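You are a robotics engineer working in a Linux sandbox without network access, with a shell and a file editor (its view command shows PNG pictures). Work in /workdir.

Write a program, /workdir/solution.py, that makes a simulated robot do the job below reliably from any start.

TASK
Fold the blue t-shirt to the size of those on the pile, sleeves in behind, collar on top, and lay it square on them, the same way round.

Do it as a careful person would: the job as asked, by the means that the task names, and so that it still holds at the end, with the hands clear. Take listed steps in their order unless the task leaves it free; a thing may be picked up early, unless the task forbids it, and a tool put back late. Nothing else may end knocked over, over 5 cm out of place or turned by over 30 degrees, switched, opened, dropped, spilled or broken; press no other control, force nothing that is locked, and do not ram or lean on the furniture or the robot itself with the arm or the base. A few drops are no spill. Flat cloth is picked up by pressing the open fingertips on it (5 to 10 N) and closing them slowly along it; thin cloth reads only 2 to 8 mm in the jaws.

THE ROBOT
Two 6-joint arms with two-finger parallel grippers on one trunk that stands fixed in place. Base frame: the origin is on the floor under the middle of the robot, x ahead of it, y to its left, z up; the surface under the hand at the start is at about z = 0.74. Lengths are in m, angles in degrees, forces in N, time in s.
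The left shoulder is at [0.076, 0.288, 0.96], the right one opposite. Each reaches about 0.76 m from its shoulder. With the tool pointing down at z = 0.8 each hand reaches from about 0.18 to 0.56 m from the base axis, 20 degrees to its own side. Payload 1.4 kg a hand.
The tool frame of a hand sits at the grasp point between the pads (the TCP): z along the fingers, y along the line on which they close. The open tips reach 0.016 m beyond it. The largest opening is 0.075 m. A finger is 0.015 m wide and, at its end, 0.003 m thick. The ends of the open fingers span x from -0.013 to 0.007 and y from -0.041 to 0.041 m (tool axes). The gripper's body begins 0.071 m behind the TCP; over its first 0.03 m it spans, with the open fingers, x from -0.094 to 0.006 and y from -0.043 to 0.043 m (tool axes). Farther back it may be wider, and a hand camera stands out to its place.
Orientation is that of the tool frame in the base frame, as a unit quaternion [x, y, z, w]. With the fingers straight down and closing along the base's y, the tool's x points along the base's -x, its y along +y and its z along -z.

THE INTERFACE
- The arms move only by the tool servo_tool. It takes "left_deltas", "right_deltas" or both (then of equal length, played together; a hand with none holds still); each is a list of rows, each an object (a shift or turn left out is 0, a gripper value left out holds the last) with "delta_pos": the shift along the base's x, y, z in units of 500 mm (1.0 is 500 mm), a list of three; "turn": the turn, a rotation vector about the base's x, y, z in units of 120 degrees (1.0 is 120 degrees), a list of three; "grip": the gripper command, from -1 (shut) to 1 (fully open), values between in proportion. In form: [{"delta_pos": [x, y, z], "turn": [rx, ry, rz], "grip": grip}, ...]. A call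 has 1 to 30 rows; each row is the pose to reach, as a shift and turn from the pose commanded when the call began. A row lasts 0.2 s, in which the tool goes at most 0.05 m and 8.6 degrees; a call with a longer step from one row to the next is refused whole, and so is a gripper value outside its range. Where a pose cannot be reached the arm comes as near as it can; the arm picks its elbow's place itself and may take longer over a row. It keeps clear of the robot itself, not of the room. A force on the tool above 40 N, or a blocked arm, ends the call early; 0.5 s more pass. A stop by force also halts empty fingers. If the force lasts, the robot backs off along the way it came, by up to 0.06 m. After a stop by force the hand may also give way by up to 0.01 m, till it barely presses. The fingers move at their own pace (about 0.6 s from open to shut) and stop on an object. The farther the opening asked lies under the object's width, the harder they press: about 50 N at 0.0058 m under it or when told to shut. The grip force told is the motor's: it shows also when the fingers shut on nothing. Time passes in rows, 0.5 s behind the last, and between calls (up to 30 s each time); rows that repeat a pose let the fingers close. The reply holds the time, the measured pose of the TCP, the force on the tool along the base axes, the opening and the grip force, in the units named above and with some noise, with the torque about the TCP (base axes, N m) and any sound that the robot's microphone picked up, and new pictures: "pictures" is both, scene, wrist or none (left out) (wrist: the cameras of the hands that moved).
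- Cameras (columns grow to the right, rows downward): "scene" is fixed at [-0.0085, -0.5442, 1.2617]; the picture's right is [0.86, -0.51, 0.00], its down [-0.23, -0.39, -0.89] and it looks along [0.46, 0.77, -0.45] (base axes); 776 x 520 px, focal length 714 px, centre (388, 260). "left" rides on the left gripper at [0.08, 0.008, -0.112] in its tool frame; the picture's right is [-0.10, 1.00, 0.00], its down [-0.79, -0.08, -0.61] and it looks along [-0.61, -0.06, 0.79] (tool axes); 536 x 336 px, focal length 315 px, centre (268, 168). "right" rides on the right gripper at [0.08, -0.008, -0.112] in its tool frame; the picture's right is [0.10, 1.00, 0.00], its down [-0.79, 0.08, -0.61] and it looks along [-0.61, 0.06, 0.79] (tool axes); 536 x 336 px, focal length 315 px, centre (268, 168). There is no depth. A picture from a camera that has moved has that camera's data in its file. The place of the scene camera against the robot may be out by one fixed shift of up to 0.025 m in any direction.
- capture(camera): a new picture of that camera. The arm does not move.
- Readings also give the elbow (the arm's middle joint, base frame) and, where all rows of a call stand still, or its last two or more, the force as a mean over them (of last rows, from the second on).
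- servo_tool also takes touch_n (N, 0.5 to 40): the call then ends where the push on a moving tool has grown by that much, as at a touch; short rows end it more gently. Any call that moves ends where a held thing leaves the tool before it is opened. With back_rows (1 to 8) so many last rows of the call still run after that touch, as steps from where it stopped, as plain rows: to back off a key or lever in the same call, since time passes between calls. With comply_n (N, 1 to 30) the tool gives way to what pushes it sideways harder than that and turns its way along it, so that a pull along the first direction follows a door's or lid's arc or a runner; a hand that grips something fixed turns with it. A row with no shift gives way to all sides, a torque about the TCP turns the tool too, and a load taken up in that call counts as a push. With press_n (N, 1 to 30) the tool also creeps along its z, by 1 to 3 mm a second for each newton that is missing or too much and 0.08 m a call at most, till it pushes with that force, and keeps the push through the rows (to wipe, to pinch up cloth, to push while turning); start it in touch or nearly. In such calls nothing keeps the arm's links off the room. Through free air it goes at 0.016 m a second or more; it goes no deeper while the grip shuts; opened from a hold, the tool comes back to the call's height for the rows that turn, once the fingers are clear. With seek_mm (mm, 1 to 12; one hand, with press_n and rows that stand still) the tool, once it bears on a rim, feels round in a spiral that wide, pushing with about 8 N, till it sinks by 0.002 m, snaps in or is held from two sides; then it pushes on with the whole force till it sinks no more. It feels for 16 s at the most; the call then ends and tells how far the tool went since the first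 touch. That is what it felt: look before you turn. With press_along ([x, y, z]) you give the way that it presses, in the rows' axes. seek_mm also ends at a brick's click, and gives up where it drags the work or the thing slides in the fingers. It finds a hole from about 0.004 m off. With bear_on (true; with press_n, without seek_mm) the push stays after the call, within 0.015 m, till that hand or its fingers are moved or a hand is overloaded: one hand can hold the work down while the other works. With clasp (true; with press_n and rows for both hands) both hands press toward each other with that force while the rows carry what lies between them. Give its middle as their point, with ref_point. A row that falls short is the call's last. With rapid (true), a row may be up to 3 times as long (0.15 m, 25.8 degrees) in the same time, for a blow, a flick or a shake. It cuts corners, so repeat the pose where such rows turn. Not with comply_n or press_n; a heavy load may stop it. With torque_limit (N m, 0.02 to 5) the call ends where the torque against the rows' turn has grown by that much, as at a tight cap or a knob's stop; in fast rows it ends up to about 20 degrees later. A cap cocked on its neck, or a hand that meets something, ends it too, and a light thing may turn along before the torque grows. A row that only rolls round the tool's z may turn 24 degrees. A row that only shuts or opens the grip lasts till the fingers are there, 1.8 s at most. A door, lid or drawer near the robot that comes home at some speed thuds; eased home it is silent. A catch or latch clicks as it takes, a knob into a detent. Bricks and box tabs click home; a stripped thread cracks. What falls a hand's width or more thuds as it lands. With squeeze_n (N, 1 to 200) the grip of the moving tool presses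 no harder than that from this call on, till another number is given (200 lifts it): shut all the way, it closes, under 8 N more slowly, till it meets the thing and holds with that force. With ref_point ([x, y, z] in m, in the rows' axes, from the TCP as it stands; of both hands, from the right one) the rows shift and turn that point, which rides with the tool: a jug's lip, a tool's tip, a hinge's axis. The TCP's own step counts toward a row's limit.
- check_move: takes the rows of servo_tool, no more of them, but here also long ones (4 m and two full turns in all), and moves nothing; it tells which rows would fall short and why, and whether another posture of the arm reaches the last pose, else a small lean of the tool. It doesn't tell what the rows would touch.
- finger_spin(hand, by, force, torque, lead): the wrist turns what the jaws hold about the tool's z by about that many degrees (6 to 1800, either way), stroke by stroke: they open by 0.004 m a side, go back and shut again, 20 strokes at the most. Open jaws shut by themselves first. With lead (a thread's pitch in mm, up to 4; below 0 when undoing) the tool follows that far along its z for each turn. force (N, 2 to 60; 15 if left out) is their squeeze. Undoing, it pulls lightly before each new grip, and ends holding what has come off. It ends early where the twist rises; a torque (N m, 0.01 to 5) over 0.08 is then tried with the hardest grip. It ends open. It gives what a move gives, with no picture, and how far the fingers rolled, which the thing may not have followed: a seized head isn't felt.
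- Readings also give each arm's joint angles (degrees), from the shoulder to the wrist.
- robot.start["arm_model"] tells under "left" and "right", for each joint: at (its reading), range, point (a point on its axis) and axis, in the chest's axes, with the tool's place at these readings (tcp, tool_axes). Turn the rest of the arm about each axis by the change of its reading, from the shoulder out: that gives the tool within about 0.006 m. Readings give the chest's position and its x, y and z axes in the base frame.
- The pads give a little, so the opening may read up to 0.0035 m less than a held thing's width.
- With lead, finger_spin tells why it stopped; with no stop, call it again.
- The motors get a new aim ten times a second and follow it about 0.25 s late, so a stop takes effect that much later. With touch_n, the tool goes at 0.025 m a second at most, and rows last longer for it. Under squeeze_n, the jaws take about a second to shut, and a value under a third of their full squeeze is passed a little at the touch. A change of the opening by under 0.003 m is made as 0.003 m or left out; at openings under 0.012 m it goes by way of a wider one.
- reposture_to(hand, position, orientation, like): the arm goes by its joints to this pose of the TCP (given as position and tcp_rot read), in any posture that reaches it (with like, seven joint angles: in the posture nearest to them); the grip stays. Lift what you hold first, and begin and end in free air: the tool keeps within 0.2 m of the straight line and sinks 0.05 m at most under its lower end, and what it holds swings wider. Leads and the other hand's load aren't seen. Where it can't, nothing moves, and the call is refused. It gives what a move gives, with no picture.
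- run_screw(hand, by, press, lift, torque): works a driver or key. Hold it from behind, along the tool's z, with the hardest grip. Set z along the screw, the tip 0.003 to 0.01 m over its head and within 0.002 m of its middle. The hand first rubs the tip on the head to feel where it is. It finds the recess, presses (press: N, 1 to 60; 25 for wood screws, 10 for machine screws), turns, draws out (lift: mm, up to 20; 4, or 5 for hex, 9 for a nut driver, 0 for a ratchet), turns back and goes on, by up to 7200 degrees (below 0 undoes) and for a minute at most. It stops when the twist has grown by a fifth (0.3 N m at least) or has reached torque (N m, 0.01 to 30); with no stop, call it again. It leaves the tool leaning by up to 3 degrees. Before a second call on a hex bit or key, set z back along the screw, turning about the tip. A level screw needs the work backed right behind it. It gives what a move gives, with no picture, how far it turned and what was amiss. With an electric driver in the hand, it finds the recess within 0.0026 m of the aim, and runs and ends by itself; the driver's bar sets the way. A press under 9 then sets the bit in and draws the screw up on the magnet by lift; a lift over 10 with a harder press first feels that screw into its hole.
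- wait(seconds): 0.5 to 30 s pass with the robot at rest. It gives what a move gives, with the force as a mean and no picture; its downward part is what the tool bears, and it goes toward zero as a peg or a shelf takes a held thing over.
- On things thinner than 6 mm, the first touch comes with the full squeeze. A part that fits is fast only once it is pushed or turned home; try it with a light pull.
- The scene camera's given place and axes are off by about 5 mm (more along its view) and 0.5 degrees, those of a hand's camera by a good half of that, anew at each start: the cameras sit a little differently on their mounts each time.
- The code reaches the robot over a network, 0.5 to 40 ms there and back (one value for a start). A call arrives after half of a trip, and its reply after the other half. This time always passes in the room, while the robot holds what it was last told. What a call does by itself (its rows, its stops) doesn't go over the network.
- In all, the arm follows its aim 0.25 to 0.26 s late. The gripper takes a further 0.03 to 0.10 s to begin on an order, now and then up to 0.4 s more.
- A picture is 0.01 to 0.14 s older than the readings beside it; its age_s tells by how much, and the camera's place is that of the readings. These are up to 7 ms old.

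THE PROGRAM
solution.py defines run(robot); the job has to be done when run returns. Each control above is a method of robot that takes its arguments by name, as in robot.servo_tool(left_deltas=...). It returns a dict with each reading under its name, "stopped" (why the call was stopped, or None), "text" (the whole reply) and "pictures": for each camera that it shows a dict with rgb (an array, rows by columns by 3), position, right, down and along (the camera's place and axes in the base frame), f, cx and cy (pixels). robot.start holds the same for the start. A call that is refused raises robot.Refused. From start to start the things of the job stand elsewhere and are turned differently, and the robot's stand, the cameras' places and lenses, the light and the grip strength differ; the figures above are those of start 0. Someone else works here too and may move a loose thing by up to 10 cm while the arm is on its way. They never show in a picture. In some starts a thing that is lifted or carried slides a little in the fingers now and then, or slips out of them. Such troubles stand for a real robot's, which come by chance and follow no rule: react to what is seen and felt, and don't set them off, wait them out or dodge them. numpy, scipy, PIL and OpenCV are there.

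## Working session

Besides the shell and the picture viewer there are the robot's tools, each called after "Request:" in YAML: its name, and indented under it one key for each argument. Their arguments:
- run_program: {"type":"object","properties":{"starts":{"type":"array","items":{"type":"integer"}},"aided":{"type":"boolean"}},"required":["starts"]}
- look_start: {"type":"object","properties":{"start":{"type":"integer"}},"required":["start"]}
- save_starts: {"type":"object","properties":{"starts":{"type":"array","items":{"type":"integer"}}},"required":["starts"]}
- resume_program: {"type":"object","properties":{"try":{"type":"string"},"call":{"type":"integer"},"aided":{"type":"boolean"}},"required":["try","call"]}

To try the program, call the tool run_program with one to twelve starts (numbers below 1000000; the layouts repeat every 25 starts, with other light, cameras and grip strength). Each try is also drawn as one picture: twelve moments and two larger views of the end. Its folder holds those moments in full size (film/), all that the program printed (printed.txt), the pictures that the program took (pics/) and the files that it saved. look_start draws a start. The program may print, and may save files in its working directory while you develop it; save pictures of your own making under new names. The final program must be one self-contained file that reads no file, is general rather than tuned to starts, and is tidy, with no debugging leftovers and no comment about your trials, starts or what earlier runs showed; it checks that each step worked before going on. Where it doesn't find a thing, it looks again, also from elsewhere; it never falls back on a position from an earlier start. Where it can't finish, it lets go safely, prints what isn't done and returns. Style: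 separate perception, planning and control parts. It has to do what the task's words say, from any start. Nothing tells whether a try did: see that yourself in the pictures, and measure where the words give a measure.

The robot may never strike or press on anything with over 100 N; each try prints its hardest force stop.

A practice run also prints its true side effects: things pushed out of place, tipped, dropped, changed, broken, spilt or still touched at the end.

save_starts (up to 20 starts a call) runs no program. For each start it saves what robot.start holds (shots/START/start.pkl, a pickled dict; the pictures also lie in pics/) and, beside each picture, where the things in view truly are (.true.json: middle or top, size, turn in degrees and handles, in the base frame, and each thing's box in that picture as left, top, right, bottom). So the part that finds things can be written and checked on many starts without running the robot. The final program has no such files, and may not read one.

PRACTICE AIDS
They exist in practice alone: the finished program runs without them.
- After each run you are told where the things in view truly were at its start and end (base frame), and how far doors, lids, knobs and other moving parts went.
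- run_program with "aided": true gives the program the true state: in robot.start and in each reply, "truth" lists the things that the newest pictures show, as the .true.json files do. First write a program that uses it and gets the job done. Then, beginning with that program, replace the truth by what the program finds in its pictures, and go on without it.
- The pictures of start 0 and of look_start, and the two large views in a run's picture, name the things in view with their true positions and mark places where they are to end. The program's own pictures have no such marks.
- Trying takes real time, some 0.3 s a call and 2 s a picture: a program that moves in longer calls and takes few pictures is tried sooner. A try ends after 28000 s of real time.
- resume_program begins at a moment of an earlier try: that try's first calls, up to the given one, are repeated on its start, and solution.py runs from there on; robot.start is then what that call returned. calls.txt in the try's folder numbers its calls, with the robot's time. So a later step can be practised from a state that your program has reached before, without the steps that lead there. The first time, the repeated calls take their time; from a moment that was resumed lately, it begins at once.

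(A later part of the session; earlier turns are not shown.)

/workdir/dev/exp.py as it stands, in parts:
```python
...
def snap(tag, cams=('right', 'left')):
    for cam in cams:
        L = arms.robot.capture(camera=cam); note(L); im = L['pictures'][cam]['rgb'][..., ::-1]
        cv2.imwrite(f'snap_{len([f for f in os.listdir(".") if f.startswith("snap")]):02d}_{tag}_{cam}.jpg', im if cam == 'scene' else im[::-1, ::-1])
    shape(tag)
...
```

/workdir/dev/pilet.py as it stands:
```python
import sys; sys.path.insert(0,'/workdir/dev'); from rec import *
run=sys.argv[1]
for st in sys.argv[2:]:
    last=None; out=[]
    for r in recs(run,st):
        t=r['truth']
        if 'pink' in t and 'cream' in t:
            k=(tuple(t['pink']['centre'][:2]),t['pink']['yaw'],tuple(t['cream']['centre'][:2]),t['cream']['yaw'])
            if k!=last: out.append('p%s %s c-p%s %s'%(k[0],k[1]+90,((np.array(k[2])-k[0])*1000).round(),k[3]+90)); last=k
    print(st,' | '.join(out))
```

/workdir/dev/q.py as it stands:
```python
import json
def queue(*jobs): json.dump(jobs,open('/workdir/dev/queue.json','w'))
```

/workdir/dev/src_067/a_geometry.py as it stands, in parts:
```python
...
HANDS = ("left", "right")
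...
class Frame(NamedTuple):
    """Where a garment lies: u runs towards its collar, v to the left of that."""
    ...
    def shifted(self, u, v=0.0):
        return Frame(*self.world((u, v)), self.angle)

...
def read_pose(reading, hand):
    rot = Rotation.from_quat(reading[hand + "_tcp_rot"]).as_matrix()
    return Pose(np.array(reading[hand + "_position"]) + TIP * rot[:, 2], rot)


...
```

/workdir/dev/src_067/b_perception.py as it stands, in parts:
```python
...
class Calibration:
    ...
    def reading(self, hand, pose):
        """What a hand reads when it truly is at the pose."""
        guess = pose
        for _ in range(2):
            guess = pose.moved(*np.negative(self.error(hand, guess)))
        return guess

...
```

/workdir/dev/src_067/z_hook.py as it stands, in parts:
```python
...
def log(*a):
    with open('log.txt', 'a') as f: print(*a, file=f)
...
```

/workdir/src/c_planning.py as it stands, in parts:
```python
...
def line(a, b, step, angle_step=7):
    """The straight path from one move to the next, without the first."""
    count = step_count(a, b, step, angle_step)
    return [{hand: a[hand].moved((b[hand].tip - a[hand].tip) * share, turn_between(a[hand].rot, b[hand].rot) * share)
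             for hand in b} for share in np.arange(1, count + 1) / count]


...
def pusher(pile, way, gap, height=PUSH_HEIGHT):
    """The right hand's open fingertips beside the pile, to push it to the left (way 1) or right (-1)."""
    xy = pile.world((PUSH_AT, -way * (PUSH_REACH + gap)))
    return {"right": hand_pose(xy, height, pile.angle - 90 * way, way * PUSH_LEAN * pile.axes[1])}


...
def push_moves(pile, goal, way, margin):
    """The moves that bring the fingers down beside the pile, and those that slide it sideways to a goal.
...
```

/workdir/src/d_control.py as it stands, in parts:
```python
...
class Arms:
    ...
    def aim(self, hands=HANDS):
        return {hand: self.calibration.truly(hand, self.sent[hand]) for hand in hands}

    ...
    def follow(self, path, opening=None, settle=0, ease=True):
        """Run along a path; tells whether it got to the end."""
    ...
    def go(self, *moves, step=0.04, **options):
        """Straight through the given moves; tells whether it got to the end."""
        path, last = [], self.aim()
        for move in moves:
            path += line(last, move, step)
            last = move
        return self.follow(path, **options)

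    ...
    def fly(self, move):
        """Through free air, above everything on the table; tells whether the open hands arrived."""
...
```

Request:
run_program:
  starts: [325,326,328,329,332,334,338,339,340,341,348,349]
  aided: true

```text
start 325: the program ran to its end; ended at 181 s after 81 calls; force stops 0; side effects: none; picture: runs/072_start325/film.png
truly, at the start (base frame, m): blue t-shirt middle [0.448, -0.034, 0.742], its own corners (two of the hem, then the upper outer ends) [[0.205, 0.116, 0.742], [0.229, -0.216, 0.742], [0.581, -0.277, 0.743], [0.545, 0.226, 0.743]], the middle of its top edge [0.65, -0.019, 0.742], 100% lying open; folded pink t-shirt middle [0.327, -0.485, 0.771], turned -89.0 degrees; folded cream t-shirt middle [0.337, -0.481, 0.75], turned -91.0 degrees; leaf rest middle [0.325, 0.37, 0.746], turned -90.0 degrees; press lid middle [0.452, 0.37, 0.758], turned -90.0 degrees
truly, at the end (base frame, m): blue t-shirt middle [0.318, -0.481, 0.793], its own corners (two of the hem, then the upper outer ends) [[0.404, -0.462, 0.783], [0.41, -0.489, 0.783], [0.352, -0.427, 0.783], [0.322, -0.52, 0.791]], the middle of its top edge [0.437, -0.482, 0.783], 28% lying open; folded pink t-shirt middle [0.33, -0.486, 0.771], turned -89.0 degrees; folded cream t-shirt middle [0.339, -0.486, 0.75], turned -90.0 degrees
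Done: the t-shirt lies folded on the pile.

start 326: the program ran to its end; ended at 180 s after 81 calls; force stops 0; side effects: none; picture: runs/072_start326/film.png
truly, at the start (base frame, m): blue t-shirt middle [0.505, 0.049, 0.742], its own corners (two of the hem, then the upper outer ends) [[0.247, 0.17, 0.742], [0.309, -0.157, 0.742], [0.665, -0.177, 0.743], [0.571, 0.319, 0.743]], the middle of its top edge [0.704, 0.087, 0.742], 100% lying open; folded pink t-shirt middle [0.377, -0.385, 0.771], turned -89.0 degrees; folded cream t-shirt middle [0.387, -0.38, 0.75], turned -91.0 degrees; red oak leaf middle [0.332, 0.47, 0.753], turned -90.0 degrees; green salal leaf middle [0.247, 0.47, 0.753], turned -90.0 degrees; leaf rest middle [0.374, 0.47, 0.746], turned -90.0 degrees; yellow beech leaf middle [0.417, 0.47, 0.753], turned -90.0 degrees; press lid middle [0.502, 0.47, 0.758], turned -90.0 degrees
truly, at the end (base frame, m): blue t-shirt middle [0.356, -0.38, 0.792], its own corners (two of the hem, then the upper outer ends) [[0.444, -0.364, 0.783], [0.437, -0.376, 0.783], [0.383, -0.313, 0.783], [0.372, -0.423, 0.791]], the middle of its top edge [0.474, -0.383, 0.783], 28% lying open; folded pink t-shirt middle [0.366, -0.385, 0.771], turned -87.0 degrees; green salal leaf middle [0.247, 0.47, 0.753], turned -90.0 degrees; red oak leaf middle [0.332, 0.47, 0.753], turned -90.0 degrees; leaf rest middle [0.374, 0.47, 0.746], turned -90.0 degrees; yellow beech leaf middle [0.417, 0.47, 0.753], turned -90.0 degrees; press lid middle [0.502, 0.47, 0.758], turned -90.0 degrees
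Done: the t-shirt lies folded on the pile.

start 328: the program ran to its end; ended at 192 s after 83 calls; force stops 0; side effects: none; picture: runs/072_start328/film.png
truly, at the start (base frame, m): blue t-shirt middle [0.513, 0.104, 0.742], its own corners (two of the hem, then the upper outer ends) [[0.233, 0.159, 0.742], [0.371, -0.144, 0.742], [0.722, -0.078, 0.743], [0.512, 0.381, 0.743]], the middle of its top edge [0.697, 0.188, 0.742], 100% lying open; red oak leaf middle [0.332, 0.52, 0.753], turned -90.0 degrees; folded pink t-shirt middle [0.377, -0.335, 0.771], turned -89.0 degrees; leaf rest middle [0.374, 0.52, 0.746], turned -90.0 degrees; folded cream t-shirt middle [0.387, -0.33, 0.75], turned -91.0 degrees; yellow beech leaf middle [0.417, 0.52, 0.753], turned -90.0 degrees; green salal leaf middle [0.247, 0.52, 0.753], turned -90.0 degrees; press lid middle [0.502, 0.52, 0.758], turned -90.0 degrees
truly, at the end (base frame, m): blue t-shirt middle [0.362, -0.333, 0.792], its own corners (two of the hem, then the upper outer ends) [[0.452, -0.31, 0.783], [0.455, -0.336, 0.783], [0.39, -0.275, 0.782], [0.364, -0.376, 0.791]], the middle of its top edge [0.478, -0.332, 0.784], 28% lying open; folded pink t-shirt middle [0.369, -0.33, 0.771], turned -88.0 degrees; folded cream t-shirt middle [0.379, -0.331, 0.75], turned -90.0 degrees; green salal leaf middle [0.247, 0.52, 0.753], turned -90.0 degrees; red oak leaf middle [0.332, 0.52, 0.753], turned -90.0 degrees; leaf rest middle [0.374, 0.52, 0.746], turned -90.0 degrees; yellow beech leaf middle [0.417, 0.52, 0.753], turned -90.0 degrees; press lid middle [0.502, 0.52, 0.758], turned -90.0 degrees
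Done: the t-shirt lies folded on the pile.

start 329: the program ran to its end; ended at 175 s after 81 calls; force stops 0; side effects: none; picture: runs/072_start329/film.png
truly, at the start (base frame, m): blue t-shirt middle [0.426, 0.023, 0.742], its own corners (two of the hem, then the upper outer ends) [[0.194, 0.189, 0.742], [0.195, -0.144, 0.742], [0.541, -0.229, 0.743], [0.54, 0.276, 0.743]], the middle of its top edge [0.629, 0.023, 0.742], 100% lying open; red oak leaf middle [0.282, 0.42, 0.753], turned -90.0 degrees; yellow beech leaf middle [0.367, 0.42, 0.753], turned -90.0 degrees; leaf rest middle [0.325, 0.42, 0.746], turned -90.0 degrees; folded pink t-shirt middle [0.327, -0.435, 0.771], turned -89.0 degrees; folded cream t-shirt middle [0.337, -0.431, 0.75], turned -91.0 degrees; green salal leaf middle [0.197, 0.42, 0.753], turned -90.0 degrees; press lid middle [0.452, 0.42, 0.758], turned -90.0 degrees
truly, at the end (base frame, m): blue t-shirt middle [0.309, -0.43, 0.792], its own corners (two of the hem, then the upper outer ends) [[0.4, -0.419, 0.783], [0.397, -0.436, 0.783], [0.334, -0.375, 0.783], [0.313, -0.471, 0.791]], the middle of its top edge [0.426, -0.435, 0.785], 28% lying open; folded pink t-shirt middle [0.319, -0.433, 0.771], turned -89.0 degrees; red oak leaf middle [0.282, 0.42, 0.753], turned -90.0 degrees; green salal leaf middle [0.197, 0.42, 0.753], turned -90.0 degrees; leaf rest middle [0.325, 0.42, 0.746], turned -90.0 degrees; folded cream t-shirt middle [0.328, -0.433, 0.75], turned -90.0 degrees; yellow beech leaf middle [0.367, 0.42, 0.753], turned -90.0 degrees; press lid middle [0.452, 0.42, 0.758], turned -90.0 degrees; press base middle [0.332, 0.63, 0.769], turned -90.0 degrees; wing nut middle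 [0.447, 0.585, 0.75], turned -90.0 degrees
Done: the t-shirt lies folded on the pile.

start 332: the program ran to its end; ended at 175 s after 81 calls; force stops 0; side effects: none; picture: runs/072_start332/film.png
truly, at the start (base frame, m): blue t-shirt middle [0.431, -0.103, 0.742], its own corners (two of the hem, then the upper outer ends) [[0.182, 0.036, 0.742], [0.22, -0.295, 0.742], [0.574, -0.341, 0.743], [0.516, 0.16, 0.743]], the middle of its top edge [0.633, -0.08, 0.742], 100% lying open; red oak leaf middle [0.332, 0.37, 0.753], turned -90.0 degrees; folded pink t-shirt middle [0.377, -0.485, 0.771], turned -89.0 degrees; leaf rest middle [0.375, 0.37, 0.746], turned -90.0 degrees; yellow beech leaf middle [0.417, 0.37, 0.753], turned -90.0 degrees; folded cream t-shirt middle [0.387, -0.481, 0.75], turned -91.0 degrees; press lid middle [0.502, 0.37, 0.758], turned -90.0 degrees
truly, at the end (base frame, m): blue t-shirt middle [0.367, -0.479, 0.793], its own corners (two of the hem, then the upper outer ends) [[0.446, -0.47, 0.783], [0.454, -0.488, 0.783], [0.392, -0.422, 0.783], [0.377, -0.524, 0.794]], the middle of its top edge [0.486, -0.488, 0.784], 29% lying open; folded pink t-shirt middle [0.376, -0.484, 0.771], turned -89.0 degrees; folded cream t-shirt middle [0.386, -0.483, 0.75], turned -90.0 degrees
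Done: the t-shirt lies folded on the pile.

start 334: the program ran to its end; ended at 184 s after 91 calls; force stops 0; side effects: none; picture: runs/072_start334/film.png
truly, at the start (base frame, m): blue t-shirt middle [0.457, 0.112, 0.742], its own corners (two of the hem, then the upper outer ends) [[0.218, 0.268, 0.742], [0.233, -0.064, 0.742], [0.583, -0.134, 0.743], [0.56, 0.37, 0.743]], the middle of its top edge [0.66, 0.122, 0.742], 100% lying open; red oak leaf middle [0.332, 0.52, 0.753], turned -90.0 degrees; leaf rest middle [0.374, 0.52, 0.746], turned -90.0 degrees; yellow beech leaf middle [0.417, 0.52, 0.753], turned -90.0 degrees; green salal leaf middle [0.247, 0.52, 0.753], turned -90.0 degrees; press lid middle [0.502, 0.52, 0.758], turned -90.0 degrees; folded pink t-shirt middle [0.377, -0.335, 0.771], turned -89.0 degrees; folded cream t-shirt middle [0.387, -0.33, 0.75], turned -91.0 degrees
truly, at the end (base frame, m): blue t-shirt middle [0.358, -0.324, 0.793], its own corners (two of the hem, then the upper outer ends) [[0.433, -0.311, 0.783], [0.439, -0.329, 0.783], [0.385, -0.264, 0.783], [0.377, -0.368, 0.791]], the middle of its top edge [0.482, -0.329, 0.783], 29% lying open; folded pink t-shirt middle [0.372, -0.329, 0.771], turned -89.0 degrees
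Done: the t-shirt lies folded on the pile.

start 338: the program ran to its end; ended at 169 s after 82 calls; force stops 0; side effects: none; picture: runs/072_start338/film.png
truly, at the start (base frame, m): blue t-shirt middle [0.505, 0.073, 0.742], its own corners (two of the hem, then the upper outer ends) [[0.252, 0.205, 0.742], [0.299, -0.125, 0.742], [0.654, -0.161, 0.743], [0.583, 0.339, 0.743]], the middle of its top edge [0.706, 0.101, 0.742], 100% lying open; red oak leaf middle [0.382, 0.47, 0.753], turned -90.0 degrees; green salal leaf middle [0.297, 0.47, 0.753], turned -90.0 degrees; leaf rest middle [0.425, 0.47, 0.746], turned -90.0 degrees; yellow beech leaf middle [0.467, 0.47, 0.753], turned -90.0 degrees; press lid middle [0.552, 0.47, 0.758], turned -90.0 degrees; folded pink t-shirt middle [0.427, -0.385, 0.771], turned -89.0 degrees; folded cream t-shirt middle [0.437, -0.381, 0.75], turned -91.0 degrees
truly, at the end (base frame, m): blue t-shirt middle [0.415, -0.383, 0.792], its own corners (two of the hem, then the upper outer ends) [[0.504, -0.353, 0.783], [0.5, -0.389, 0.783], [0.439, -0.321, 0.783], [0.441, -0.426, 0.791]], the middle of its top edge [0.532, -0.388, 0.783], 28% lying open; folded pink t-shirt middle [0.424, -0.388, 0.771], turned -87.0 degrees; green salal leaf middle [0.297, 0.47, 0.753], turned -90.0 degrees; folded cream t-shirt middle [0.436, -0.388, 0.75], turned -89.0 degrees; leaf rest middle [0.425, 0.47, 0.746], turned -90.0 degrees
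Done: the t-shirt lies folded on the pile.

start 339: the program ran to its end; ended at 184 s after 82 calls; force stops 0; side effects: none; picture: runs/072_start339/film.png
truly, at the start (base frame, m): blue t-shirt middle [0.524, 0.033, 0.742], its own corners (two of the hem, then the upper outer ends) [[0.298, 0.207, 0.742], [0.287, -0.126, 0.742], [0.63, -0.223, 0.743], [0.647, 0.281, 0.743]], the middle of its top edge [0.727, 0.026, 0.742], 100% lying open; green salal leaf middle [0.297, 0.47, 0.753], turned -90.0 degrees; red oak leaf middle [0.382, 0.47, 0.753], turned -90.0 degrees; folded pink t-shirt middle [0.427, -0.385, 0.771], turned -89.0 degrees; leaf rest middle [0.425, 0.47, 0.746], turned -90.0 degrees; folded cream t-shirt middle [0.437, -0.381, 0.75], turned -91.0 degrees; yellow beech leaf middle [0.467, 0.47, 0.753], turned -90.0 degrees
truly, at the end (base frame, m): blue t-shirt middle [0.414, -0.385, 0.792], its own corners (two of the hem, then the upper outer ends) [[0.492, -0.376, 0.783], [0.506, -0.392, 0.783], [0.439, -0.323, 0.783], [0.427, -0.429, 0.791]], the middle of its top edge [0.534, -0.384, 0.783], 29% lying open; folded pink t-shirt middle [0.424, -0.385, 0.771], turned -86.0 degrees; green salal leaf middle [0.297, 0.47, 0.753], turned -90.0 degrees; folded cream t-shirt middle [0.436, -0.385, 0.75], turned -89.0 degrees; red oak leaf middle [0.382, 0.47, 0.753], turned -90.0 degrees; leaf rest middle [0.425, 0.47, 0.746], turned -90.0 degrees
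Done: the t-shirt lies folded on the pile.

start 340: the program ran to its end; ended at 170 s after 82 calls; force stops 0; side effects: none; picture: runs/072_start340/film.png
truly, at the start (base frame, m): blue t-shirt middle [0.445, -0.135, 0.742], its own corners (two of the hem, then the upper outer ends) [[0.186, -0.016, 0.742], [0.25, -0.343, 0.742], [0.607, -0.36, 0.743], [0.508, 0.135, 0.743]], the middle of its top edge [0.644, -0.095, 0.742], 100% lying open; red oak leaf middle [0.282, 0.32, 0.753], turned -90.0 degrees; folded pink t-shirt middle [0.327, -0.535, 0.771], turned -89.0 degrees; folded cream t-shirt middle [0.337, -0.531, 0.75], turned -91.0 degrees; leaf rest middle [0.325, 0.32, 0.746], turned -90.0 degrees; yellow beech leaf middle [0.367, 0.32, 0.753], turned -90.0 degrees; press lid middle [0.452, 0.32, 0.758], turned -90.0 degrees
truly, at the end (base frame, m): blue t-shirt middle [0.321, -0.532, 0.795], its own corners (two of the hem, then the upper outer ends) [[0.413, -0.499, 0.783], [0.413, -0.524, 0.783], [0.343, -0.479, 0.782], [0.324, -0.57, 0.793]], the middle of its top edge [0.432, -0.542, 0.788], 27% lying open; folded pink t-shirt middle [0.327, -0.536, 0.771], turned -89.0 degrees; folded cream t-shirt middle [0.337, -0.536, 0.75], turned -89.0 degrees
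Done: the t-shirt lies folded on the pile.

start 341: the program ran to its end; ended at 172 s after 81 calls; force stops 0; side effects: none; picture: runs/072_start341/film.png
truly, at the start (base frame, m): blue t-shirt middle [0.44, 0.1, 0.742], its own corners (two of the hem, then the upper outer ends) [[0.166, 0.181, 0.742], [0.276, -0.133, 0.742], [0.631, -0.1, 0.743], [0.465, 0.376, 0.743]], the middle of its top edge [0.631, 0.167, 0.742], 100% lying open; folded pink t-shirt middle [0.327, -0.335, 0.771], turned -89.0 degrees; yellow beech leaf middle [0.367, 0.52, 0.753], turned -90.0 degrees; leaf rest middle [0.324, 0.52, 0.746], turned -90.0 degrees; folded cream t-shirt middle [0.337, -0.331, 0.75], turned -91.0 degrees; press lid middle [0.452, 0.52, 0.758], turned -90.0 degrees
truly, at the end (base frame, m): blue t-shirt middle [0.31, -0.33, 0.792], its own corners (two of the hem, then the upper outer ends) [[0.393, -0.319, 0.783], [0.405, -0.349, 0.783], [0.352, -0.276, 0.783], [0.317, -0.381, 0.791]], the middle of its top edge [0.429, -0.33, 0.782], 29% lying open; folded pink t-shirt middle [0.316, -0.335, 0.771], turned -90.0 degrees; folded cream t-shirt middle [0.326, -0.335, 0.75], turned -91.0 degrees
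Done: the t-shirt lies folded on the pile.

start 348: the program ran to its end; ended at 176 s after 82 calls; force stops 0; side effects: none; picture: runs/072_start348/film.png
truly, at the start (base frame, m): blue t-shirt middle [0.439, 0.028, 0.742], its own corners (two of the hem, then the upper outer ends) [[0.173, 0.131, 0.742], [0.256, -0.191, 0.742], [0.613, -0.188, 0.743], [0.487, 0.3, 0.743]], the middle of its top edge [0.635, 0.078, 0.742], 100% lying open; folded pink t-shirt middle [0.327, -0.435, 0.771], turned -89.0 degrees; folded cream t-shirt middle [0.337, -0.431, 0.75], turned -91.0 degrees; red oak leaf middle [0.282, 0.42, 0.753], turned -90.0 degrees; yellow beech leaf middle [0.367, 0.42, 0.753], turned -90.0 degrees; leaf rest middle [0.325, 0.42, 0.746], turned -90.0 degrees; green salal leaf middle [0.197, 0.42, 0.753], turned -90.0 degrees; press lid middle [0.452, 0.42, 0.758], turned -90.0 degrees
truly, at the end (base frame, m): blue t-shirt middle [0.307, -0.433, 0.793], its own corners (two of the hem, then the upper outer ends) [[0.39, -0.423, 0.783], [0.394, -0.44, 0.783], [0.338, -0.377, 0.783], [0.319, -0.477, 0.792]], the middle of its top edge [0.425, -0.438, 0.783], 28% lying open; folded pink t-shirt middle [0.316, -0.436, 0.771], turned -89.0 degrees; red oak leaf middle [0.282, 0.42, 0.753], turned -90.0 degrees; green salal leaf middle [0.197, 0.42, 0.753], turned -90.0 degrees; leaf rest middle [0.325, 0.42, 0.746], turned -90.0 degrees; folded cream t-shirt middle [0.326, -0.436, 0.75], turned -90.0 degrees; yellow beech leaf middle [0.367, 0.42, 0.753], turned -90.0 degrees; press lid middle [0.452, 0.42, 0.758], turned -90.0 degrees
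Done: the t-shirt lies folded on the pile.

start 349: the program ran to its end; ended at 198 s after 89 calls; force stops 1, the hardest at 40 N; side effects: none; picture: runs/072_start349/film.png
truly, at the start (base frame, m): blue t-shirt middle [0.466, -0.068, 0.742], its own corners (two of the hem, then the upper outer ends) [[0.251, 0.12, 0.742], [0.22, -0.212, 0.742], [0.556, -0.329, 0.742], [0.604, 0.173, 0.743]], the middle of its top edge [0.668, -0.087, 0.742], 100% lying open; folded pink t-shirt middle [0.327, -0.485, 0.771], turned -89.0 degrees; folded cream t-shirt middle [0.337, -0.481, 0.75], turned -91.0 degrees; red oak leaf middle [0.282, 0.37, 0.753], turned -90.0 degrees; leaf rest middle [0.325, 0.37, 0.746], turned -90.0 degrees; yellow beech leaf middle [0.367, 0.37, 0.753], turned -90.0 degrees; press lid middle [0.452, 0.37, 0.758], turned -90.0 degrees
truly, at the end (base frame, m): blue t-shirt middle [0.329, -0.482, 0.792], its own corners (two of the hem, then the upper outer ends) [[0.418, -0.456, 0.783], [0.415, -0.466, 0.783], [0.356, -0.415, 0.783], [0.349, -0.517, 0.791]], the middle of its top edge [0.447, -0.491, 0.783], 28% lying open; red oak leaf middle [0.282, 0.37, 0.753], turned -90.0 degrees; green salal leaf middle [0.197, 0.37, 0.753], turned -90.0 degrees; leaf rest middle [0.325, 0.37, 0.746], turned -90.0 degrees; yellow beech leaf middle [0.367, 0.37, 0.753], turned -90.0 degrees; folded pink t-shirt middle [0.332, -0.483, 0.771], turned -88.0 degrees; folded cream t-shirt middle [0.344, -0.485, 0.75], turned -89.0 degrees; press lid middle [0.452, 0.37, 0.758], turned -90.0 degrees; press base middle [0.332, 0.58, 0.769], turned -90.0 degrees; wing nut middle [0.447, 0.535, 0.75], turned -90.0 degrees
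Not done: the pile snagged as it was slid, and may not lie square
```

```bash
cd /workdir; cp -r src dev/src_072; grep -E "push|>>|PACKET|LOC the pile" runs/072_start349/log.txt | cut -c1-200; python dev/pilet.py 072 349; python dev/fx.py 072; for r in runs/072_*; do grep -E "slide_pile.push " $r/log.txt | awk 'NR%4==2||NR%4==3' | cut -d'|' -f2 | cut -c1-46 | paste - - - -; done; grep -c "^#" runs/072_*/log.txt | tr '\n' ' '
```

```text
LOC the pile [2] ok (0.325 -0.483 1.4) sup 0.85 spread 2.6 err [-2.4  1.7] 0.4
LOC the pile [8] ok (0.324 -0.491 3.1) sup 0.95 spread 2.7 err [-3.3 -6. ] 2.1
#19 t=57 slide_pile.push.fly | r [ 336. -613. 118.] e[ 1. 1. -2.] 0.2d Fz -2.6 gap 0.0749 0N
#20 t=58 fetch_pile.slide_pile.push | r [ 337. -613. 33.] e[3. 1. 3.] 0.7d Fz -1.2 gap 0.0749 0N
#21 t=60 fetch_pile.slide_pile.push | r [ 336. -613. 8.] e[2. 1. 3.] 0.2d Fz 0.5 gap 0.0749 0N
#22 t=66 fetch_pile.slide_pile.push | r [ 361. -254. 5.] e[ 2. -4. -0.] 1.0d Fz -1.7 gap 0.0749 0N
#23 t=67 fetch_pile.slide_pile.push | r [ 359. -278. 152.] e[-2. -3. -4.] 0.7d Fz -1.9 gap 0.0749 0N
LOC the pile [9] ok (0.336 -0.163 16.6) sup 0.93 spread 2.1 err [ 1.1 -2.4] 0.6
LOC the pile [10, 11, 12] ok (0.333 -0.160 15.9) sup 0.82 spread 1.1 err [-1.9  1.1] -0.1
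  >> stopped in row 7 (left hand): the held thing left the tool; the commanded pose is now the measured one
#57 t=170 slide_pile.push.fly | r [298. -27. 120.] e[-1. -2. 0.] 0.6d Fz 1.6 gap 0.0749 0N
#58 t=171 return_pile.slide_pile.push | r [297. -28. 32.] e[-2. -3. 2.] 0.5d Fz 2.2 gap 0.0749 0N
#59 t=172 return_pile.slide_pile.push | r [298. -27. 6.] e[-1. -1. 1.] 0.5d Fz 2.2 gap 0.0749 0N
#60 t=177 return_pile.slide_pile.push | r [ 343. -295. 5.] e[0. 0. 0.] 0.0d Fz 0.1 gap 0.0749 0N
  >> stopped in row 24 (right hand): the force on the tool passed its limit at 40 N (the readings are from after the stop); the commanded pose is now the measured one
#61 t=179 return_pile.slide_pile.push | r [ 334. -271. 153.] e[-2. 0. -2.] 0.5d Fz -1.9 gap 0.0749 0N
PACKET [18] (0.3225 -0.3992 5.9) true [0.321, -0.39, 0.771]
#63 t=184 slide_pile.push.fly | r [ 311. -250. 124.] e[ 0. -0. 4.] 0.4d Fz 0.2 gap 0.0749 0N
#64 t=185 return_pile.slide_pile.push | r [ 313. -247. 32.] e[2. 2. 2.] 0.4d Fz 2.2 gap 0.0749 0N
#65 t=186 return_pile.slide_pile.push | r [ 313. -248. 7.] e[2. 1. 2.] 0.4d Fz 0.5 gap 0.0749 0N
#66 t=190 return_pile.slide_pile.push | r [ 320. -391. 4.] e[ 5. 8. -1.] 1.8d Fz 0.0 gap 0.0749 0N
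#67 t=191 return_pile.slide_pile.push | r [ 311. -372. 150.] e[-1. 2. -5.] 0.9d Fz -2.1 gap 0.0749 0N
PACKET [19] (0.3325 -0.4942 6.1) true [0.332, -0.483, 0.771]
349 p(0.327, -0.485) 1.0 c-p[10.  4.] -1.0 | p(0.335, -0.161) 16.0 c-p[   2. -320.] -1.0 | p(0.335, -0.161) 16.0 c-p[10.  6.] 16.0 | p(0.321, -0.39) -5.0 c-p[ 24. 235.] 16.0 | p(0.332, -0.483) 2.0 c-p[ 13. 328.] 16.0
072_338 -107,82 -105,-82 98,92 106,-86 neck 108,-5 top 29 mid 10 tips [67, -39] over [ 2 2 1 -4] err -2,-2 -1 
072_340 -103,88 -109,-62 92,90 107,-88 neck 106,-7 top 39 mid 13 tips [56, -35] over [-3 -6 1 -7] err -2,2 -0 
072_341 -113,84 -104,-81 101,94 113,-84 neck 112,6 top 26 mid 10 tips [60, -45] over [ 2 2 4 -7] err -1,0 0 
072_334 -115,86 -114,-82 96,96 107,-83 neck 111,-3 top 31 mid 11 tips [64, -39] over [-0 5 4 -4] err -7,-2 -1 
072_329 -103,95 -107,-87 95,92 98,-92 neck 108,-4 top 29 mid 10 tips [58, -38] over [-3 -0 4 -4] err -3,2 -0 
072_332 -112,91 -108,-77 95,93 111,-74 neck 110,-5 top 31 mid 11 tips [62, -40] over [ 8 2 4 -4] err -5,-1 0 
072_348 -107,93 -113,-74 100,86 108,-80 neck 108,-1 top 29 mid 11 tips [60, -39] over [ 2 2 7 -7] err -3,0 0 
072_326 -98,97 -114,-79 95,94 109,-84 neck 108,-2 top 27 mid 10 tips [71, -38] over [-6 -0 4 -7] err -1,0 1 
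072_325 -111,96 -114,-77 93,97 103,-90 neck 107,1 top 34 mid 11 tips [58, -33] over [-9 -3 7 -4] err -4,2 -0 
072_339 -109,89 -112,-87 100,84 104,-91 neck 108,-4 top 30 mid 10 tips [63, -43] over [-9 -0 1 -4] err -1,-2 0 
072_328 -104,91 -105,-83 100,85 108,-92 neck 109,-1 top 30 mid 10 tips [57, -45] over [-6 -9 4 -4] err -3,-4 1 
072_349 -102,86 -104,-79 99,90 112,-83 neck 115,-6 top 27 mid 10 tips [70, -32] over [11 -6 1 -4] err -2,2 -0 
 r [ 336. -611. 8.] e[ 1. -0. 3.] 0.4d Fz 1.1 	 r [ 362. -238. 4.] e[ 2. -3. -1.] 0.9d Fz 1.0	 r [295. -11. 8.] e[1. 1. 3.] 0.5d Fz 0.9 gap 	 r [ 318. -391. 3.] e[-1. 4. -2.] 1.2d Fz -0.8
 r [ 386. -514. 8.] e[ 2. -1. 3.] 0.5d Fz 1.2 	 r [ 361. -238. 4.] e[ 2. -4. -1.] 0.9d Fz -0.	 r [284. -12. 9.] e[-0. 1. 4.] 0.2d Fz 1.3 gap	 r [ 365. -291. 4.] e[-1. 7. -1.] 1.1d Fz -1.0
 r [ 388. -465. 7.] e[ 2. -2. 3.] 0.4d Fz 0.4 	 r [ 363. -240. 3.] e[ 3. -6. -1.] 1.3d Fz -0.	 r [291. -15. 7.] e[0. 0. 2.] 0.6d Fz 0.6 gap 	 r [ 368. -239. 5.] e[ 6. 10. 0.] 2.3d Fz 1.7 
 r [ 331. -557. 9.] e[ 1. -1. 4.] 0.3d Fz 0.8 	 r [ 361. -237. 6.] e[ 2. -3. 1.] 0.8d Fz 0.1 	 r [296. -10. 9.] e[1. 1. 4.] 0.4d Fz 1.7 gap 	 r [ 316. -336. 4.] e[ 2. 5. -1.] 1.0d Fz -0.4
 r [ 383. -609. 8.] e[-0. 0. 3.] 0.2d Fz 0.3 g	 r [ 360. -238. 3.] e[ 1. -4. -2.] 1.0d Fz -0.	 r [295. -14. 7.] e[-0. 1. 2.] 0.3d Fz 0.4 gap	 r [ 366. -389. 4.] e[-2. 5. -1.] 1.0d Fz -1.7
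 r [ 380. -452. 8.] e[ 2. -0. 3.] 0.4d Fz 1.9 	 r [ 361. -240. 3.] e[ 2. -6. -2.] 0.8d Fz -1.	 r [305. -17. 6.] e[ 0. -0. 1.] 0.5d Fz 1.1 ga	 r [ 365. -232. 2.] e[ 2. 4. -3.] 0.7d Fz -0.7
 r [ 430. -512. 8.] e[ 2. -1. 3.] 0.3d Fz 1.0 	 r [ 361. -238. 2.] e[ 1. -4. -3.] 0.9d Fz -1.	 r [293. -19. 5.] e[-1. -3. 0.] 0.8d Fz 1.8 ga	 r [ 410. -294. 3.] e[-2. 2. -2.] 0.6d Fz 1.7 
 r [ 436. -515. 10.] e[ 1. -0. 5.] 0.3d Fz 0.2	 r [ 362. -238. 3.] e[ 3. -4. -2.] 0.8d Fz -1.	 r [290. -14. 8.] e[0. 1. 3.] 0.3d Fz 2.0 gap 	 r [ 416. -293. 5.] e[-0. 7. 0.] 1.3d Fz 0.2 g
 r [ 330. -667. 9.] e[ 1. -1. 4.] 0.4d Fz 0.2 	 r [ 362. -281. 6.] e[ 3. -3. 1.] 0.9d Fz 0.4 	 r [292. -52. 8.] e[0. 1. 3.] 0.2d Fz 1.2 gap 	 r [ 315. -444. 4.] e[-1. 6. -1.] 1.3d Fz 0.7 
 r [ 334. -462. 7.] e[ 3. -3. 2.] 0.3d Fz 0.4 	 r [ 361. -239. 6.] e[ 2. -5. 1.] 1.3d Fz 0.7 	 r [310. -9. 8.] e[2. 1. 3.] 0.5d Fz 0.1 gap 0	 r [ 317. -237. 5.] e[ 2. 6. -0.] 1.2d Fz -2.0
 r [ 332. -563. 10.] e[ 1. -2. 5.] 0.3d Fz 1.3	 r [ 360. -238. 3.] e[ 0. -4. -2.] 1.0d Fz 1.4	 r [302. -11. 5.] e[-2. -2. -0.] 0.9d Fz 1.5 g	 r [ 316. -341. 2.] e[ 2. 5. -3.] 1.0d Fz 1.7 
 r [ 336. -613. 8.] e[2. 1. 3.] 0.2d Fz 0.5 ga	 r [ 361. -254. 5.] e[ 2. -4. -0.] 1.0d Fz -1.	 r [298. -27. 6.] e[-1. -1. 1.] 0.5d Fz 2.2 ga	 r [ 343. -295. 5.] e[0. 0. 0.] 0.0d Fz 0.1 ga
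 r [ 313. -248. 7.] e[2. 1. 2.] 0.4d Fz 0.5 ga	 r [ 320. -391. 4.] e[ 5. 8. -1.] 1.8d Fz 0.0 		
runs/072_start325/log.txt:62 runs/072_start326/log.txt:62 runs/072_start328/log.txt:63 runs/072_start329/log.txt:62 runs/072_start332/log.txt:62 runs/072_start334/log.txt:69 runs/072_start338/log.txt:63 runs/072_start339/log.txt:63 runs/072_start340/log.txt:63 runs/072_start341/log.txt:62 runs/072_start348/log.txt:63 runs/072_start349/log.txt:69 
```

View /workdir/v/a.png

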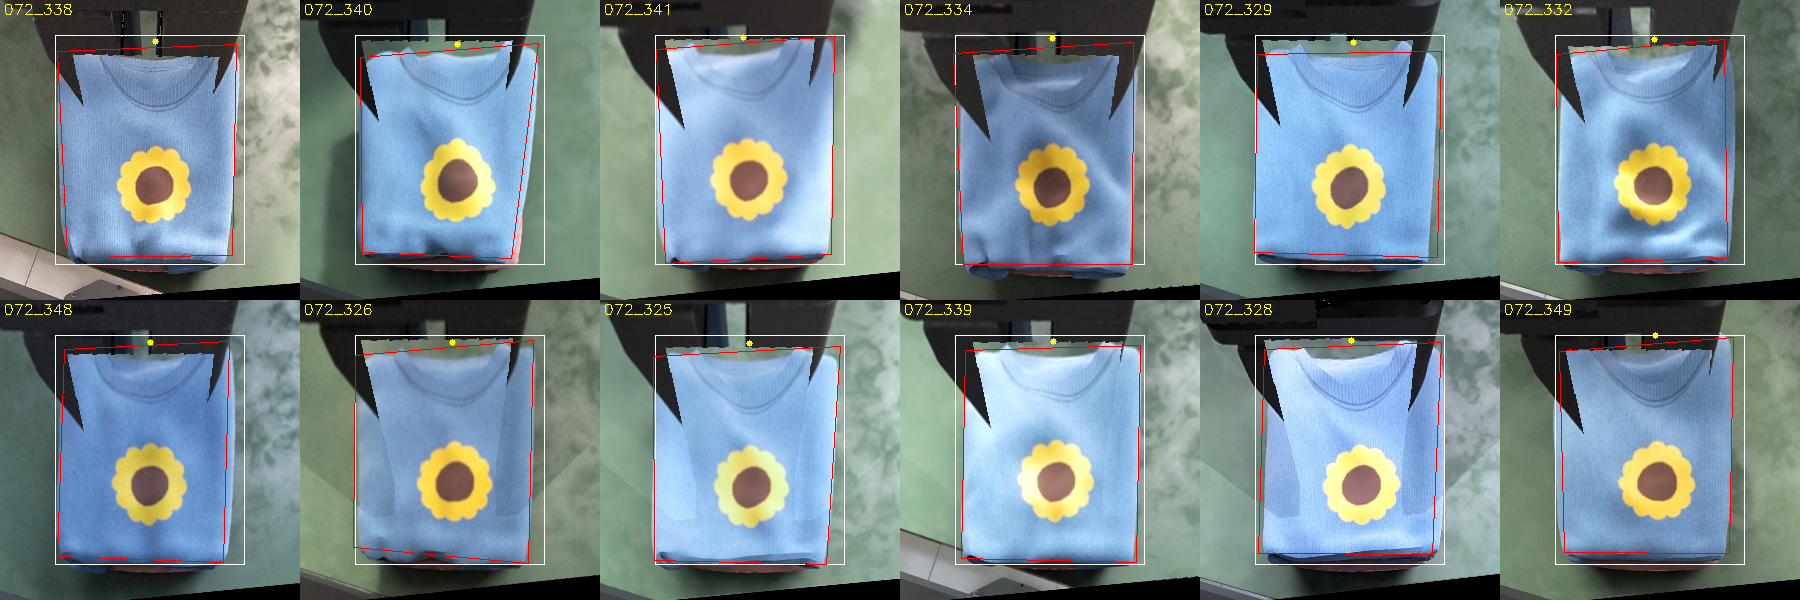

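```bash
cd /workdir; python dev/state.py 072 349; sed -n 70,80p runs/072_start349/calls.txt; grep -E "take.pinch" runs/072_start349/log.txt | cut -c1-170; python - <<'E'
import sys; sys.path.insert(0,'/workdir/dev')
from q import queue
code='''
arms.sent={h:read_pose(arms.reading,h) for h in HANDS}; job.snagged=False; job.home=Frame(0.324,-0.491,3.1)
PUSH_HEIGHT=%s; pusher.__defaults__=(PUSH_HEIGHT,)
de,st=push_moves(job.pile,job.home.shifted(-0.008,-0.006),-1,0)
arms.fly(de[0]); arms.go(de[1]); arms.go(de[2],step=0.01,settle=1)
path=[]; last=arms.aim()
for m in st: path+=line(last,m,0.015); last=m
for k in range(0,len(path),%d):
    ok=arms.follow(path[k:k+%d]); log('F',arms.reading['right_wrist_force'],arms.reading['right_wrist_torque'],arms.reading['right_joint angles'])
    if not ok: break
snap('end',['scene','right'])
'''
queue(('072_349',code%(0.005,30,30)),('072_349',code%(0.005,3,3)),('072_349',code%(0.009,30,30)))
E
```

```text
349 carry calls [51, 52, 53] span 0.155 [ 0.385 -0.043  1.107] scene [0.59 0.38 1.3 ]
70 155.6 s capture
71 158.0 s servo_tool
72 161.5 s servo_tool
73 161.5 s capture
74 165.1 s servo_tool
75 169.7 s servo_tool
76 170.8 s servo_tool
77 172.1 s servo_tool
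78 177.4 s servo_tool
79 178.9 s servo_tool
80 181.2 s servo_tool
#6 t=19 fold.take.pinch | l [460. 79. 22.] e[-0. -0. 1.] 0.1d Fz 0.3 gap 0.0600 0N | r [ 436. -206. 23.] e[ 1. -0. 2.] 0.3d Fz 1.2 gap 0.0600 0N
#7 t=22 fold.take.pinch | l [461. 79. 1.] e[14. -8. 23.] 3.7d Fz 7.0 gap 0.0600 0N | r [ 435. -206. 3.] e[15. 4. 19.] 2.9d Fz 9.8 gap 0.0600 0N
#8 t=25 fold.take.pinch | l [461. 80. 1.] e[14. -7. 23.] 3.4d Fz 5.8 gap 0.0080 0N | r [ 434. -206. 3.] e[14. 3. 19.] 2.9d Fz 9.7 gap 0.0080 5N
#9 t=26 take.pinch.grip | l [461. 80. 1.] e[14. -7. 23.] 3.5d Fz 7.1 gap 0.0034 41N | r [ 433. -206. 3.] e[14. 3. 19.] 2.8d Fz 9.6 gap 0.0038 41N
#31 t=89 fold.take.pinch | l [452. 164. 27.] e[-0. -2. 3.] 0.5d Fz 1.6 gap 0.0650 0N | r [338. 57. 28.] e[-2. -2. 2.] 0.4d Fz 0.8 gap 0.0650 0N
#32 t=92 fold.take.pinch | l [451. 165. 2.] e[12. -5. 16.] 2.8d Fz 6.1 gap 0.0650 0N | r [340. 62. 10.] e[16. 22. 31.] 5.8d Fz 11.9 gap 0.0650 0N
#33 t=105 fold.take.pinch | l [451. 164. 4.] e[0. 0. 0.] 0.0d Fz 0.1 gap 0.0122 0N | r [343. 67. 13.] e[0. 0. 0.] 0.0d Fz 1.3 gap 0.0080 6N
#34 t=106 fold.take.pinch | l [451. 165. 2.] e[12. -6. 16.] 2.8d Fz 6.7 gap 0.0091 4N | r [343. 66. 9.] e[19. 27. 31.] 6.7d Fz 10.3 gap 0.0084 6N
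#35 t=107 take.pinch.grip | l [451. 165. 2.] e[12. -6. 17.] 3.0d Fz 7.5 gap 0.0065 43N | r [343. 66. 10.] e[19. 27. 31.] 6.7d Fz 10.8 gap 0.0053 52N
```

Request:
resume_program:
  try: "072_start349"
  call: 74
  aided: true

```text
start 349: the program ran to its end; ended at 178 s after 6 calls; force stops 0; side effects: tee pile is still touched; tee is still touched; picture: runs/073_start349/film.png
truly, at the start (base frame, m): blue t-shirt middle [0.466, -0.068, 0.742], its own corners (two of the hem, then the upper outer ends) [[0.251, 0.12, 0.742], [0.22, -0.212, 0.742], [0.556, -0.329, 0.742], [0.604, 0.173, 0.743]], the middle of its top edge [0.668, -0.087, 0.742], 100% lying open; folded pink t-shirt middle [0.327, -0.485, 0.771], turned -89.0 degrees; folded cream t-shirt middle [0.337, -0.481, 0.75], turned -91.0 degrees; red oak leaf middle [0.282, 0.37, 0.753], turned -90.0 degrees; leaf rest middle [0.325, 0.37, 0.746], turned -90.0 degrees; yellow beech leaf middle [0.367, 0.37, 0.753], turned -90.0 degrees; press lid middle [0.452, 0.37, 0.758], turned -90.0 degrees
truly, at the end (base frame, m): blue t-shirt middle [0.318, -0.482, 0.792], its own corners (two of the hem, then the upper outer ends) [[0.407, -0.456, 0.783], [0.404, -0.467, 0.783], [0.343, -0.416, 0.783], [0.338, -0.518, 0.791]], the middle of its top edge [0.436, -0.489, 0.784], 28% lying open; red oak leaf middle [0.282, 0.37, 0.753], turned -90.0 degrees; green salal leaf middle [0.197, 0.37, 0.753], turned -90.0 degrees; leaf rest middle [0.325, 0.37, 0.746], turned -90.0 degrees; yellow beech leaf middle [0.367, 0.37, 0.753], turned -90.0 degrees; press lid middle [0.452, 0.37, 0.758], turned -90.0 degrees; press base middle [0.332, 0.58, 0.769], turned -90.0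 degrees; wing nut middle [0.447, 0.535, 0.75], turned -90.0 degrees
```

Request:
resume_program:
  try: "072_start349"
  call: 74
  aided: true

```text
start 349: the program ran to its end; ended at 183 s after 15 calls; force stops 0; side effects: tee pile is still touched; picture: runs/074_start349/film.png
truly, at the start (base frame, m): blue t-shirt middle [0.466, -0.068, 0.742], its own corners (two of the hem, then the upper outer ends) [[0.251, 0.12, 0.742], [0.22, -0.212, 0.742], [0.556, -0.329, 0.742], [0.604, 0.173, 0.743]], the middle of its top edge [0.668, -0.087, 0.742], 100% lying open; folded pink t-shirt middle [0.327, -0.485, 0.771], turned -89.0 degrees; folded cream t-shirt middle [0.337, -0.481, 0.75], turned -91.0 degrees; red oak leaf middle [0.282, 0.37, 0.753], turned -90.0 degrees; leaf rest middle [0.325, 0.37, 0.746], turned -90.0 degrees; yellow beech leaf middle [0.367, 0.37, 0.753], turned -90.0 degrees; press lid middle [0.452, 0.37, 0.758], turned -90.0 degrees
truly, at the end (base frame, m): blue t-shirt middle [0.318, -0.486, 0.792], its own corners (two of the hem, then the upper outer ends) [[0.407, -0.461, 0.783], [0.404, -0.472, 0.783], [0.344, -0.42, 0.783], [0.338, -0.522, 0.791]], the middle of its top edge [0.436, -0.493, 0.783], 28% lying open; folded pink t-shirt middle [0.321, -0.488, 0.771], turned -88.0 degrees; red oak leaf middle [0.282, 0.37, 0.753], turned -90.0 degrees; green salal leaf middle [0.197, 0.37, 0.753], turned -90.0 degrees; leaf rest middle [0.325, 0.37, 0.746], turned -90.0 degrees; yellow beech leaf middle [0.367, 0.37, 0.753], turned -90.0 degrees; press lid middle [0.452, 0.37, 0.758], turned -90.0 degrees; press base middle [0.332, 0.58, 0.769], turned -90.0 degrees; wing nut middle [0.447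, 0.535, 0.75], turned -90.0 degrees
```

Request:
resume_program:
  try: "072_start349"
  call: 74
  aided: true

```text
start 349: the program ran to its end; ended at 178 s after 6 calls; force stops 0; side effects: tee pile is still touched; tee is still touched; picture: runs/075_start349/film.png
truly, at the start (base frame, m): blue t-shirt middle [0.466, -0.068, 0.742], its own corners (two of the hem, then the upper outer ends) [[0.251, 0.12, 0.742], [0.22, -0.212, 0.742], [0.556, -0.329, 0.742], [0.604, 0.173, 0.743]], the middle of its top edge [0.668, -0.087, 0.742], 100% lying open; folded pink t-shirt middle [0.327, -0.485, 0.771], turned -89.0 degrees; folded cream t-shirt middle [0.337, -0.481, 0.75], turned -91.0 degrees; red oak leaf middle [0.282, 0.37, 0.753], turned -90.0 degrees; leaf rest middle [0.325, 0.37, 0.746], turned -90.0 degrees; yellow beech leaf middle [0.367, 0.37, 0.753], turned -90.0 degrees; press lid middle [0.452, 0.37, 0.758], turned -90.0 degrees
truly, at the end (base frame, m): blue t-shirt middle [0.327, -0.484, 0.792], its own corners (two of the hem, then the upper outer ends) [[0.416, -0.459, 0.783], [0.413, -0.47, 0.783], [0.353, -0.418, 0.783], [0.347, -0.52, 0.791]], the middle of its top edge [0.445, -0.491, 0.783], 28% lying open; folded pink t-shirt middle [0.33, -0.489, 0.771], turned -88.0 degrees; red oak leaf middle [0.282, 0.37, 0.753], turned -90.0 degrees; green salal leaf middle [0.197, 0.37, 0.753], turned -90.0 degrees; leaf rest middle [0.325, 0.37, 0.746], turned -90.0 degrees; yellow beech leaf middle [0.367, 0.37, 0.753], turned -90.0 degrees; press lid middle [0.452, 0.37, 0.758], turned -90.0 degrees; press base middle [0.332, 0.58, 0.769], turned -90.0 degrees; wing nut middle [0.447, 0.535, 0.75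], turned -90.0 degrees
```

```bash
cd /workdir; for r in 073 074 075; do cut -c1-200 runs/${r}_start349/log.txt | grep -E "^#|>>|^F |Error"; echo; done
```

```text
#1 t=170 experiment.fly | r [300. -26. 125.] e[ 1. -0. 5.] 0.6d Fz 1.5 gap 0.0749 0N
#2 t=171 experiment | r [299. -27. 37.] e[-0. -1. 7.] 0.4d Fz -0.6 gap 0.0749 0N
#3 t=172 experiment | r [299. -26. 10.] e[-0. 0. 5.] 0.3d Fz 0.0 gap 0.0749 0N
#4 t=178 experiment | r [ 318. -392. 4.] e[ 3. 6. -1.] 1.8d Fz -0.6 gap 0.0749 0N
F [1.4, 1.8, -0.6] [0.13, 0.02, -0.05] [-5.9, 21.1, 0.0, 141.1, 14.7, 97.1, -99.4]

#1 t=170 experiment.fly | r [300. -27. 124.] e[ 1. -2. 4.] 0.5d Fz 0.9 gap 0.0749 0N
#2 t=171 experiment | r [298. -27. 36.] e[-1. -2. 6.] 0.4d Fz 1.5 gap 0.0749 0N
#3 t=172 experiment | r [299. -26. 10.] e[-0. -0. 5.] 0.3d Fz -0.6 gap 0.0749 0N
#4 t=173 experiment | r [309. -64. 5.] e[-1. 0. 0.] 0.6d Fz -1.2 gap 0.0749 0N
F [1.5, 4.4, -1.2] [0.05, 0.01, -0.02] [53.9, 41.7, 0.0, 103.1, 39.3, 96.6, -51.5]
#5 t=174 experiment | r [344. -78. 7.] e[1. 4. 3.] 1.8d Fz 1.1 gap 0.0749 0N
F [-3.1, -3.2, 1.1] [0.04, -0.01, 0.06] [46.3, 45.0, 0.0, 95.6, 43.0, 95.1, -40.1]
#6 t=176 experiment | r [ 346. -113. 5.] e[ 6. 12. 0.] 2.5d Fz -0.3 gap 0.0749 0N
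F [2.6, 5.1, -0.3] [0.0, 0.08, -0.09] [42.2, 40.6, 0.0, 104.5, 37.2, 95.3, -44.0]
#7 t=177 experiment | r [ 340. -159. 5.] e[ 4. 10. 0.] 1.9d Fz -0.1 gap 0.0749 0N
F [2.6, 4.6, -0.1] [-0.01, 0.06, -0.1] [36.9, 35.9, 0.0, 113.6, 33.1, 95.5, -48.9]
#8 t=178 experiment | r [ 337. -204. 5.] e[4. 9. 0.] 1.7d Fz -1.0 gap 0.0749 0N
F [2.4, 2.5, -1.0] [0.05, 0.02, -0.04] [31.0, 31.9, 0.0, 121.3, 29.0, 96.2, -54.6]
#9 t=179 experiment | r [ 334. -249. 5.] e[4. 7. 0.] 1.3d Fz -0.5 gap 0.0749 0N
F [1.9, 2.8, -0.5] [0.05, -0.01, -0.06] [23.8, 28.5, 0.0, 127.4, 25.8, 96.8, -62.0]
#10 t=180 experiment | r [ 329. -294. 5.] e[2. 6. 0.] 1.5d Fz 0.8 gap 0.0749 0N
F [2.0, 3.4, 0.8] [0.02, 0.04, -0.09] [15.6, 25.5, 0.0, 132.8, 22.4, 97.1, -70.4]
#11 t=181 experiment | r [ 324. -337. 5.] e[2. 5. 0.] 1.2d Fz -2.4 gap 0.0749 0N
F [3.7, 2.4, -2.4] [-0.06, -0.01, -0.09] [7.0, 22.8, 0.0, 137.6, 18.8, 97.7, -81.9]
#12 t=182 experiment | r [ 318. -379. 5.] e[ 1. 6. -0.] 1.1d Fz 0.7 gap 0.0749 0N
F [0.7, 0.5, 0.7] [0.05, -0.02, -0.02] [-2.4, 21.2, 0.0, 140.9, 15.5, 97.8, -94.6]
#13 t=183 experiment | r [ 314. -394. 5.] e[-1. 5. -0.] 1.4d Fz -1.3 gap 0.0749 0N
F [0.8, 1.2, -1.3] [0.02, 0.03, -0.04] [-5.9, 20.7, 0.0, 141.5, 15.2, 97.7, -99.4]

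#1 t=170 experiment.fly | r [300. -26. 124.] e[ 1. -1. 4.] 0.4d Fz 1.3 gap 0.0749 0N
#2 t=171 experiment | r [299. -28. 36.] e[ 0. -2. 6.] 0.5d Fz 0.3 gap 0.0749 0N
#3 t=172 experiment | r [299. -25. 14.] e[-0. 0. 5.] 0.4d Fz 0.0 gap 0.0749 0N
#4 t=178 experiment | r [ 314. -395. 6.] e[-0. 4. -3.] 1.4d Fz -0.8 gap 0.0749 0N
F [1.1, 1.4, -0.8] [0.07, 0.04, -0.06] [-6.2, 20.4, 0.0, 141.4, 15.5, 97.7, -99.7]
```

```bash
cd /workdir; python - <<'E'
import sys; sys.path.insert(0,'/workdir/dev')
from q import queue
code='''
job.snagged=False; job.home=Frame(0.3237,-0.491,3.1)
de,st=push_moves(job.pile,job.home.shifted(-0.008,-0.006),-1,0)
arms.sent={'left':read_pose(arms.reading,'left'),'right':job.calibration.reading('right',de[2]['right'])}
path=[]; last=arms.aim()
for m in st: path+=line(last,m,0.015); last=m
cuts=%s
for i,k in zip([0]+cuts,cuts):
    ok=arms.follow(path[i:k]); log('F',k,len(path),arms.reading['right_wrist_force'],arms.reading['right_wrist_torque'],arms.reading['right_joint angles'])
    if not ok: break
snap('end',['scene','right'])
'''
queue(('072_349',code%[40]),('072_349',code%[18,20,22,24,26,40]))
E
```

```text
(no output)
```

Request:
resume_program:
  try: "072_start349"
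  call: 77
  aided: true

```text
start 349: the program ran to its end; ended at 178 s after 3 calls; force stops 1, the hardest at 40 N; side effects: tee pile was pushed out of place; picture: runs/076_start349/film.png
truly, at the start (base frame, m): blue t-shirt middle [0.466, -0.068, 0.742], its own corners (two of the hem, then the upper outer ends) [[0.251, 0.12, 0.742], [0.22, -0.212, 0.742], [0.556, -0.329, 0.742], [0.604, 0.173, 0.743]], the middle of its top edge [0.668, -0.087, 0.742], 100% lying open; folded pink t-shirt middle [0.327, -0.485, 0.771], turned -89.0 degrees; folded cream t-shirt middle [0.337, -0.481, 0.75], turned -91.0 degrees; red oak leaf middle [0.282, 0.37, 0.753], turned -90.0 degrees; leaf rest middle [0.325, 0.37, 0.746], turned -90.0 degrees; yellow beech leaf middle [0.367, 0.37, 0.753], turned -90.0 degrees; press lid middle [0.452, 0.37, 0.758], turned -90.0 degrees
truly, at the end (base frame, m): blue t-shirt middle [0.32, -0.404, 0.792], its own corners (two of the hem, then the upper outer ends) [[0.411, -0.387, 0.783], [0.407, -0.396, 0.783], [0.352, -0.34, 0.783], [0.336, -0.44, 0.791]], the middle of its top edge [0.436, -0.425, 0.783], 28% lying open; folded pink t-shirt middle [0.323, -0.406, 0.771], turned -94.0 degrees; red oak leaf middle [0.282, 0.37, 0.753], turned -90.0 degrees; green salal leaf middle [0.197, 0.37, 0.753], turned -90.0 degrees; leaf rest middle [0.325, 0.37, 0.746], turned -90.0 degrees; yellow beech leaf middle [0.367, 0.37, 0.753], turned -90.0 degrees; press lid middle [0.452, 0.37, 0.758], turned -90.0 degrees; press base middle [0.332, 0.58, 0.769], turned -90.0 degrees; wing nut middle [0.447, 0.535, 0.75], turned -90.0 degrees
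```

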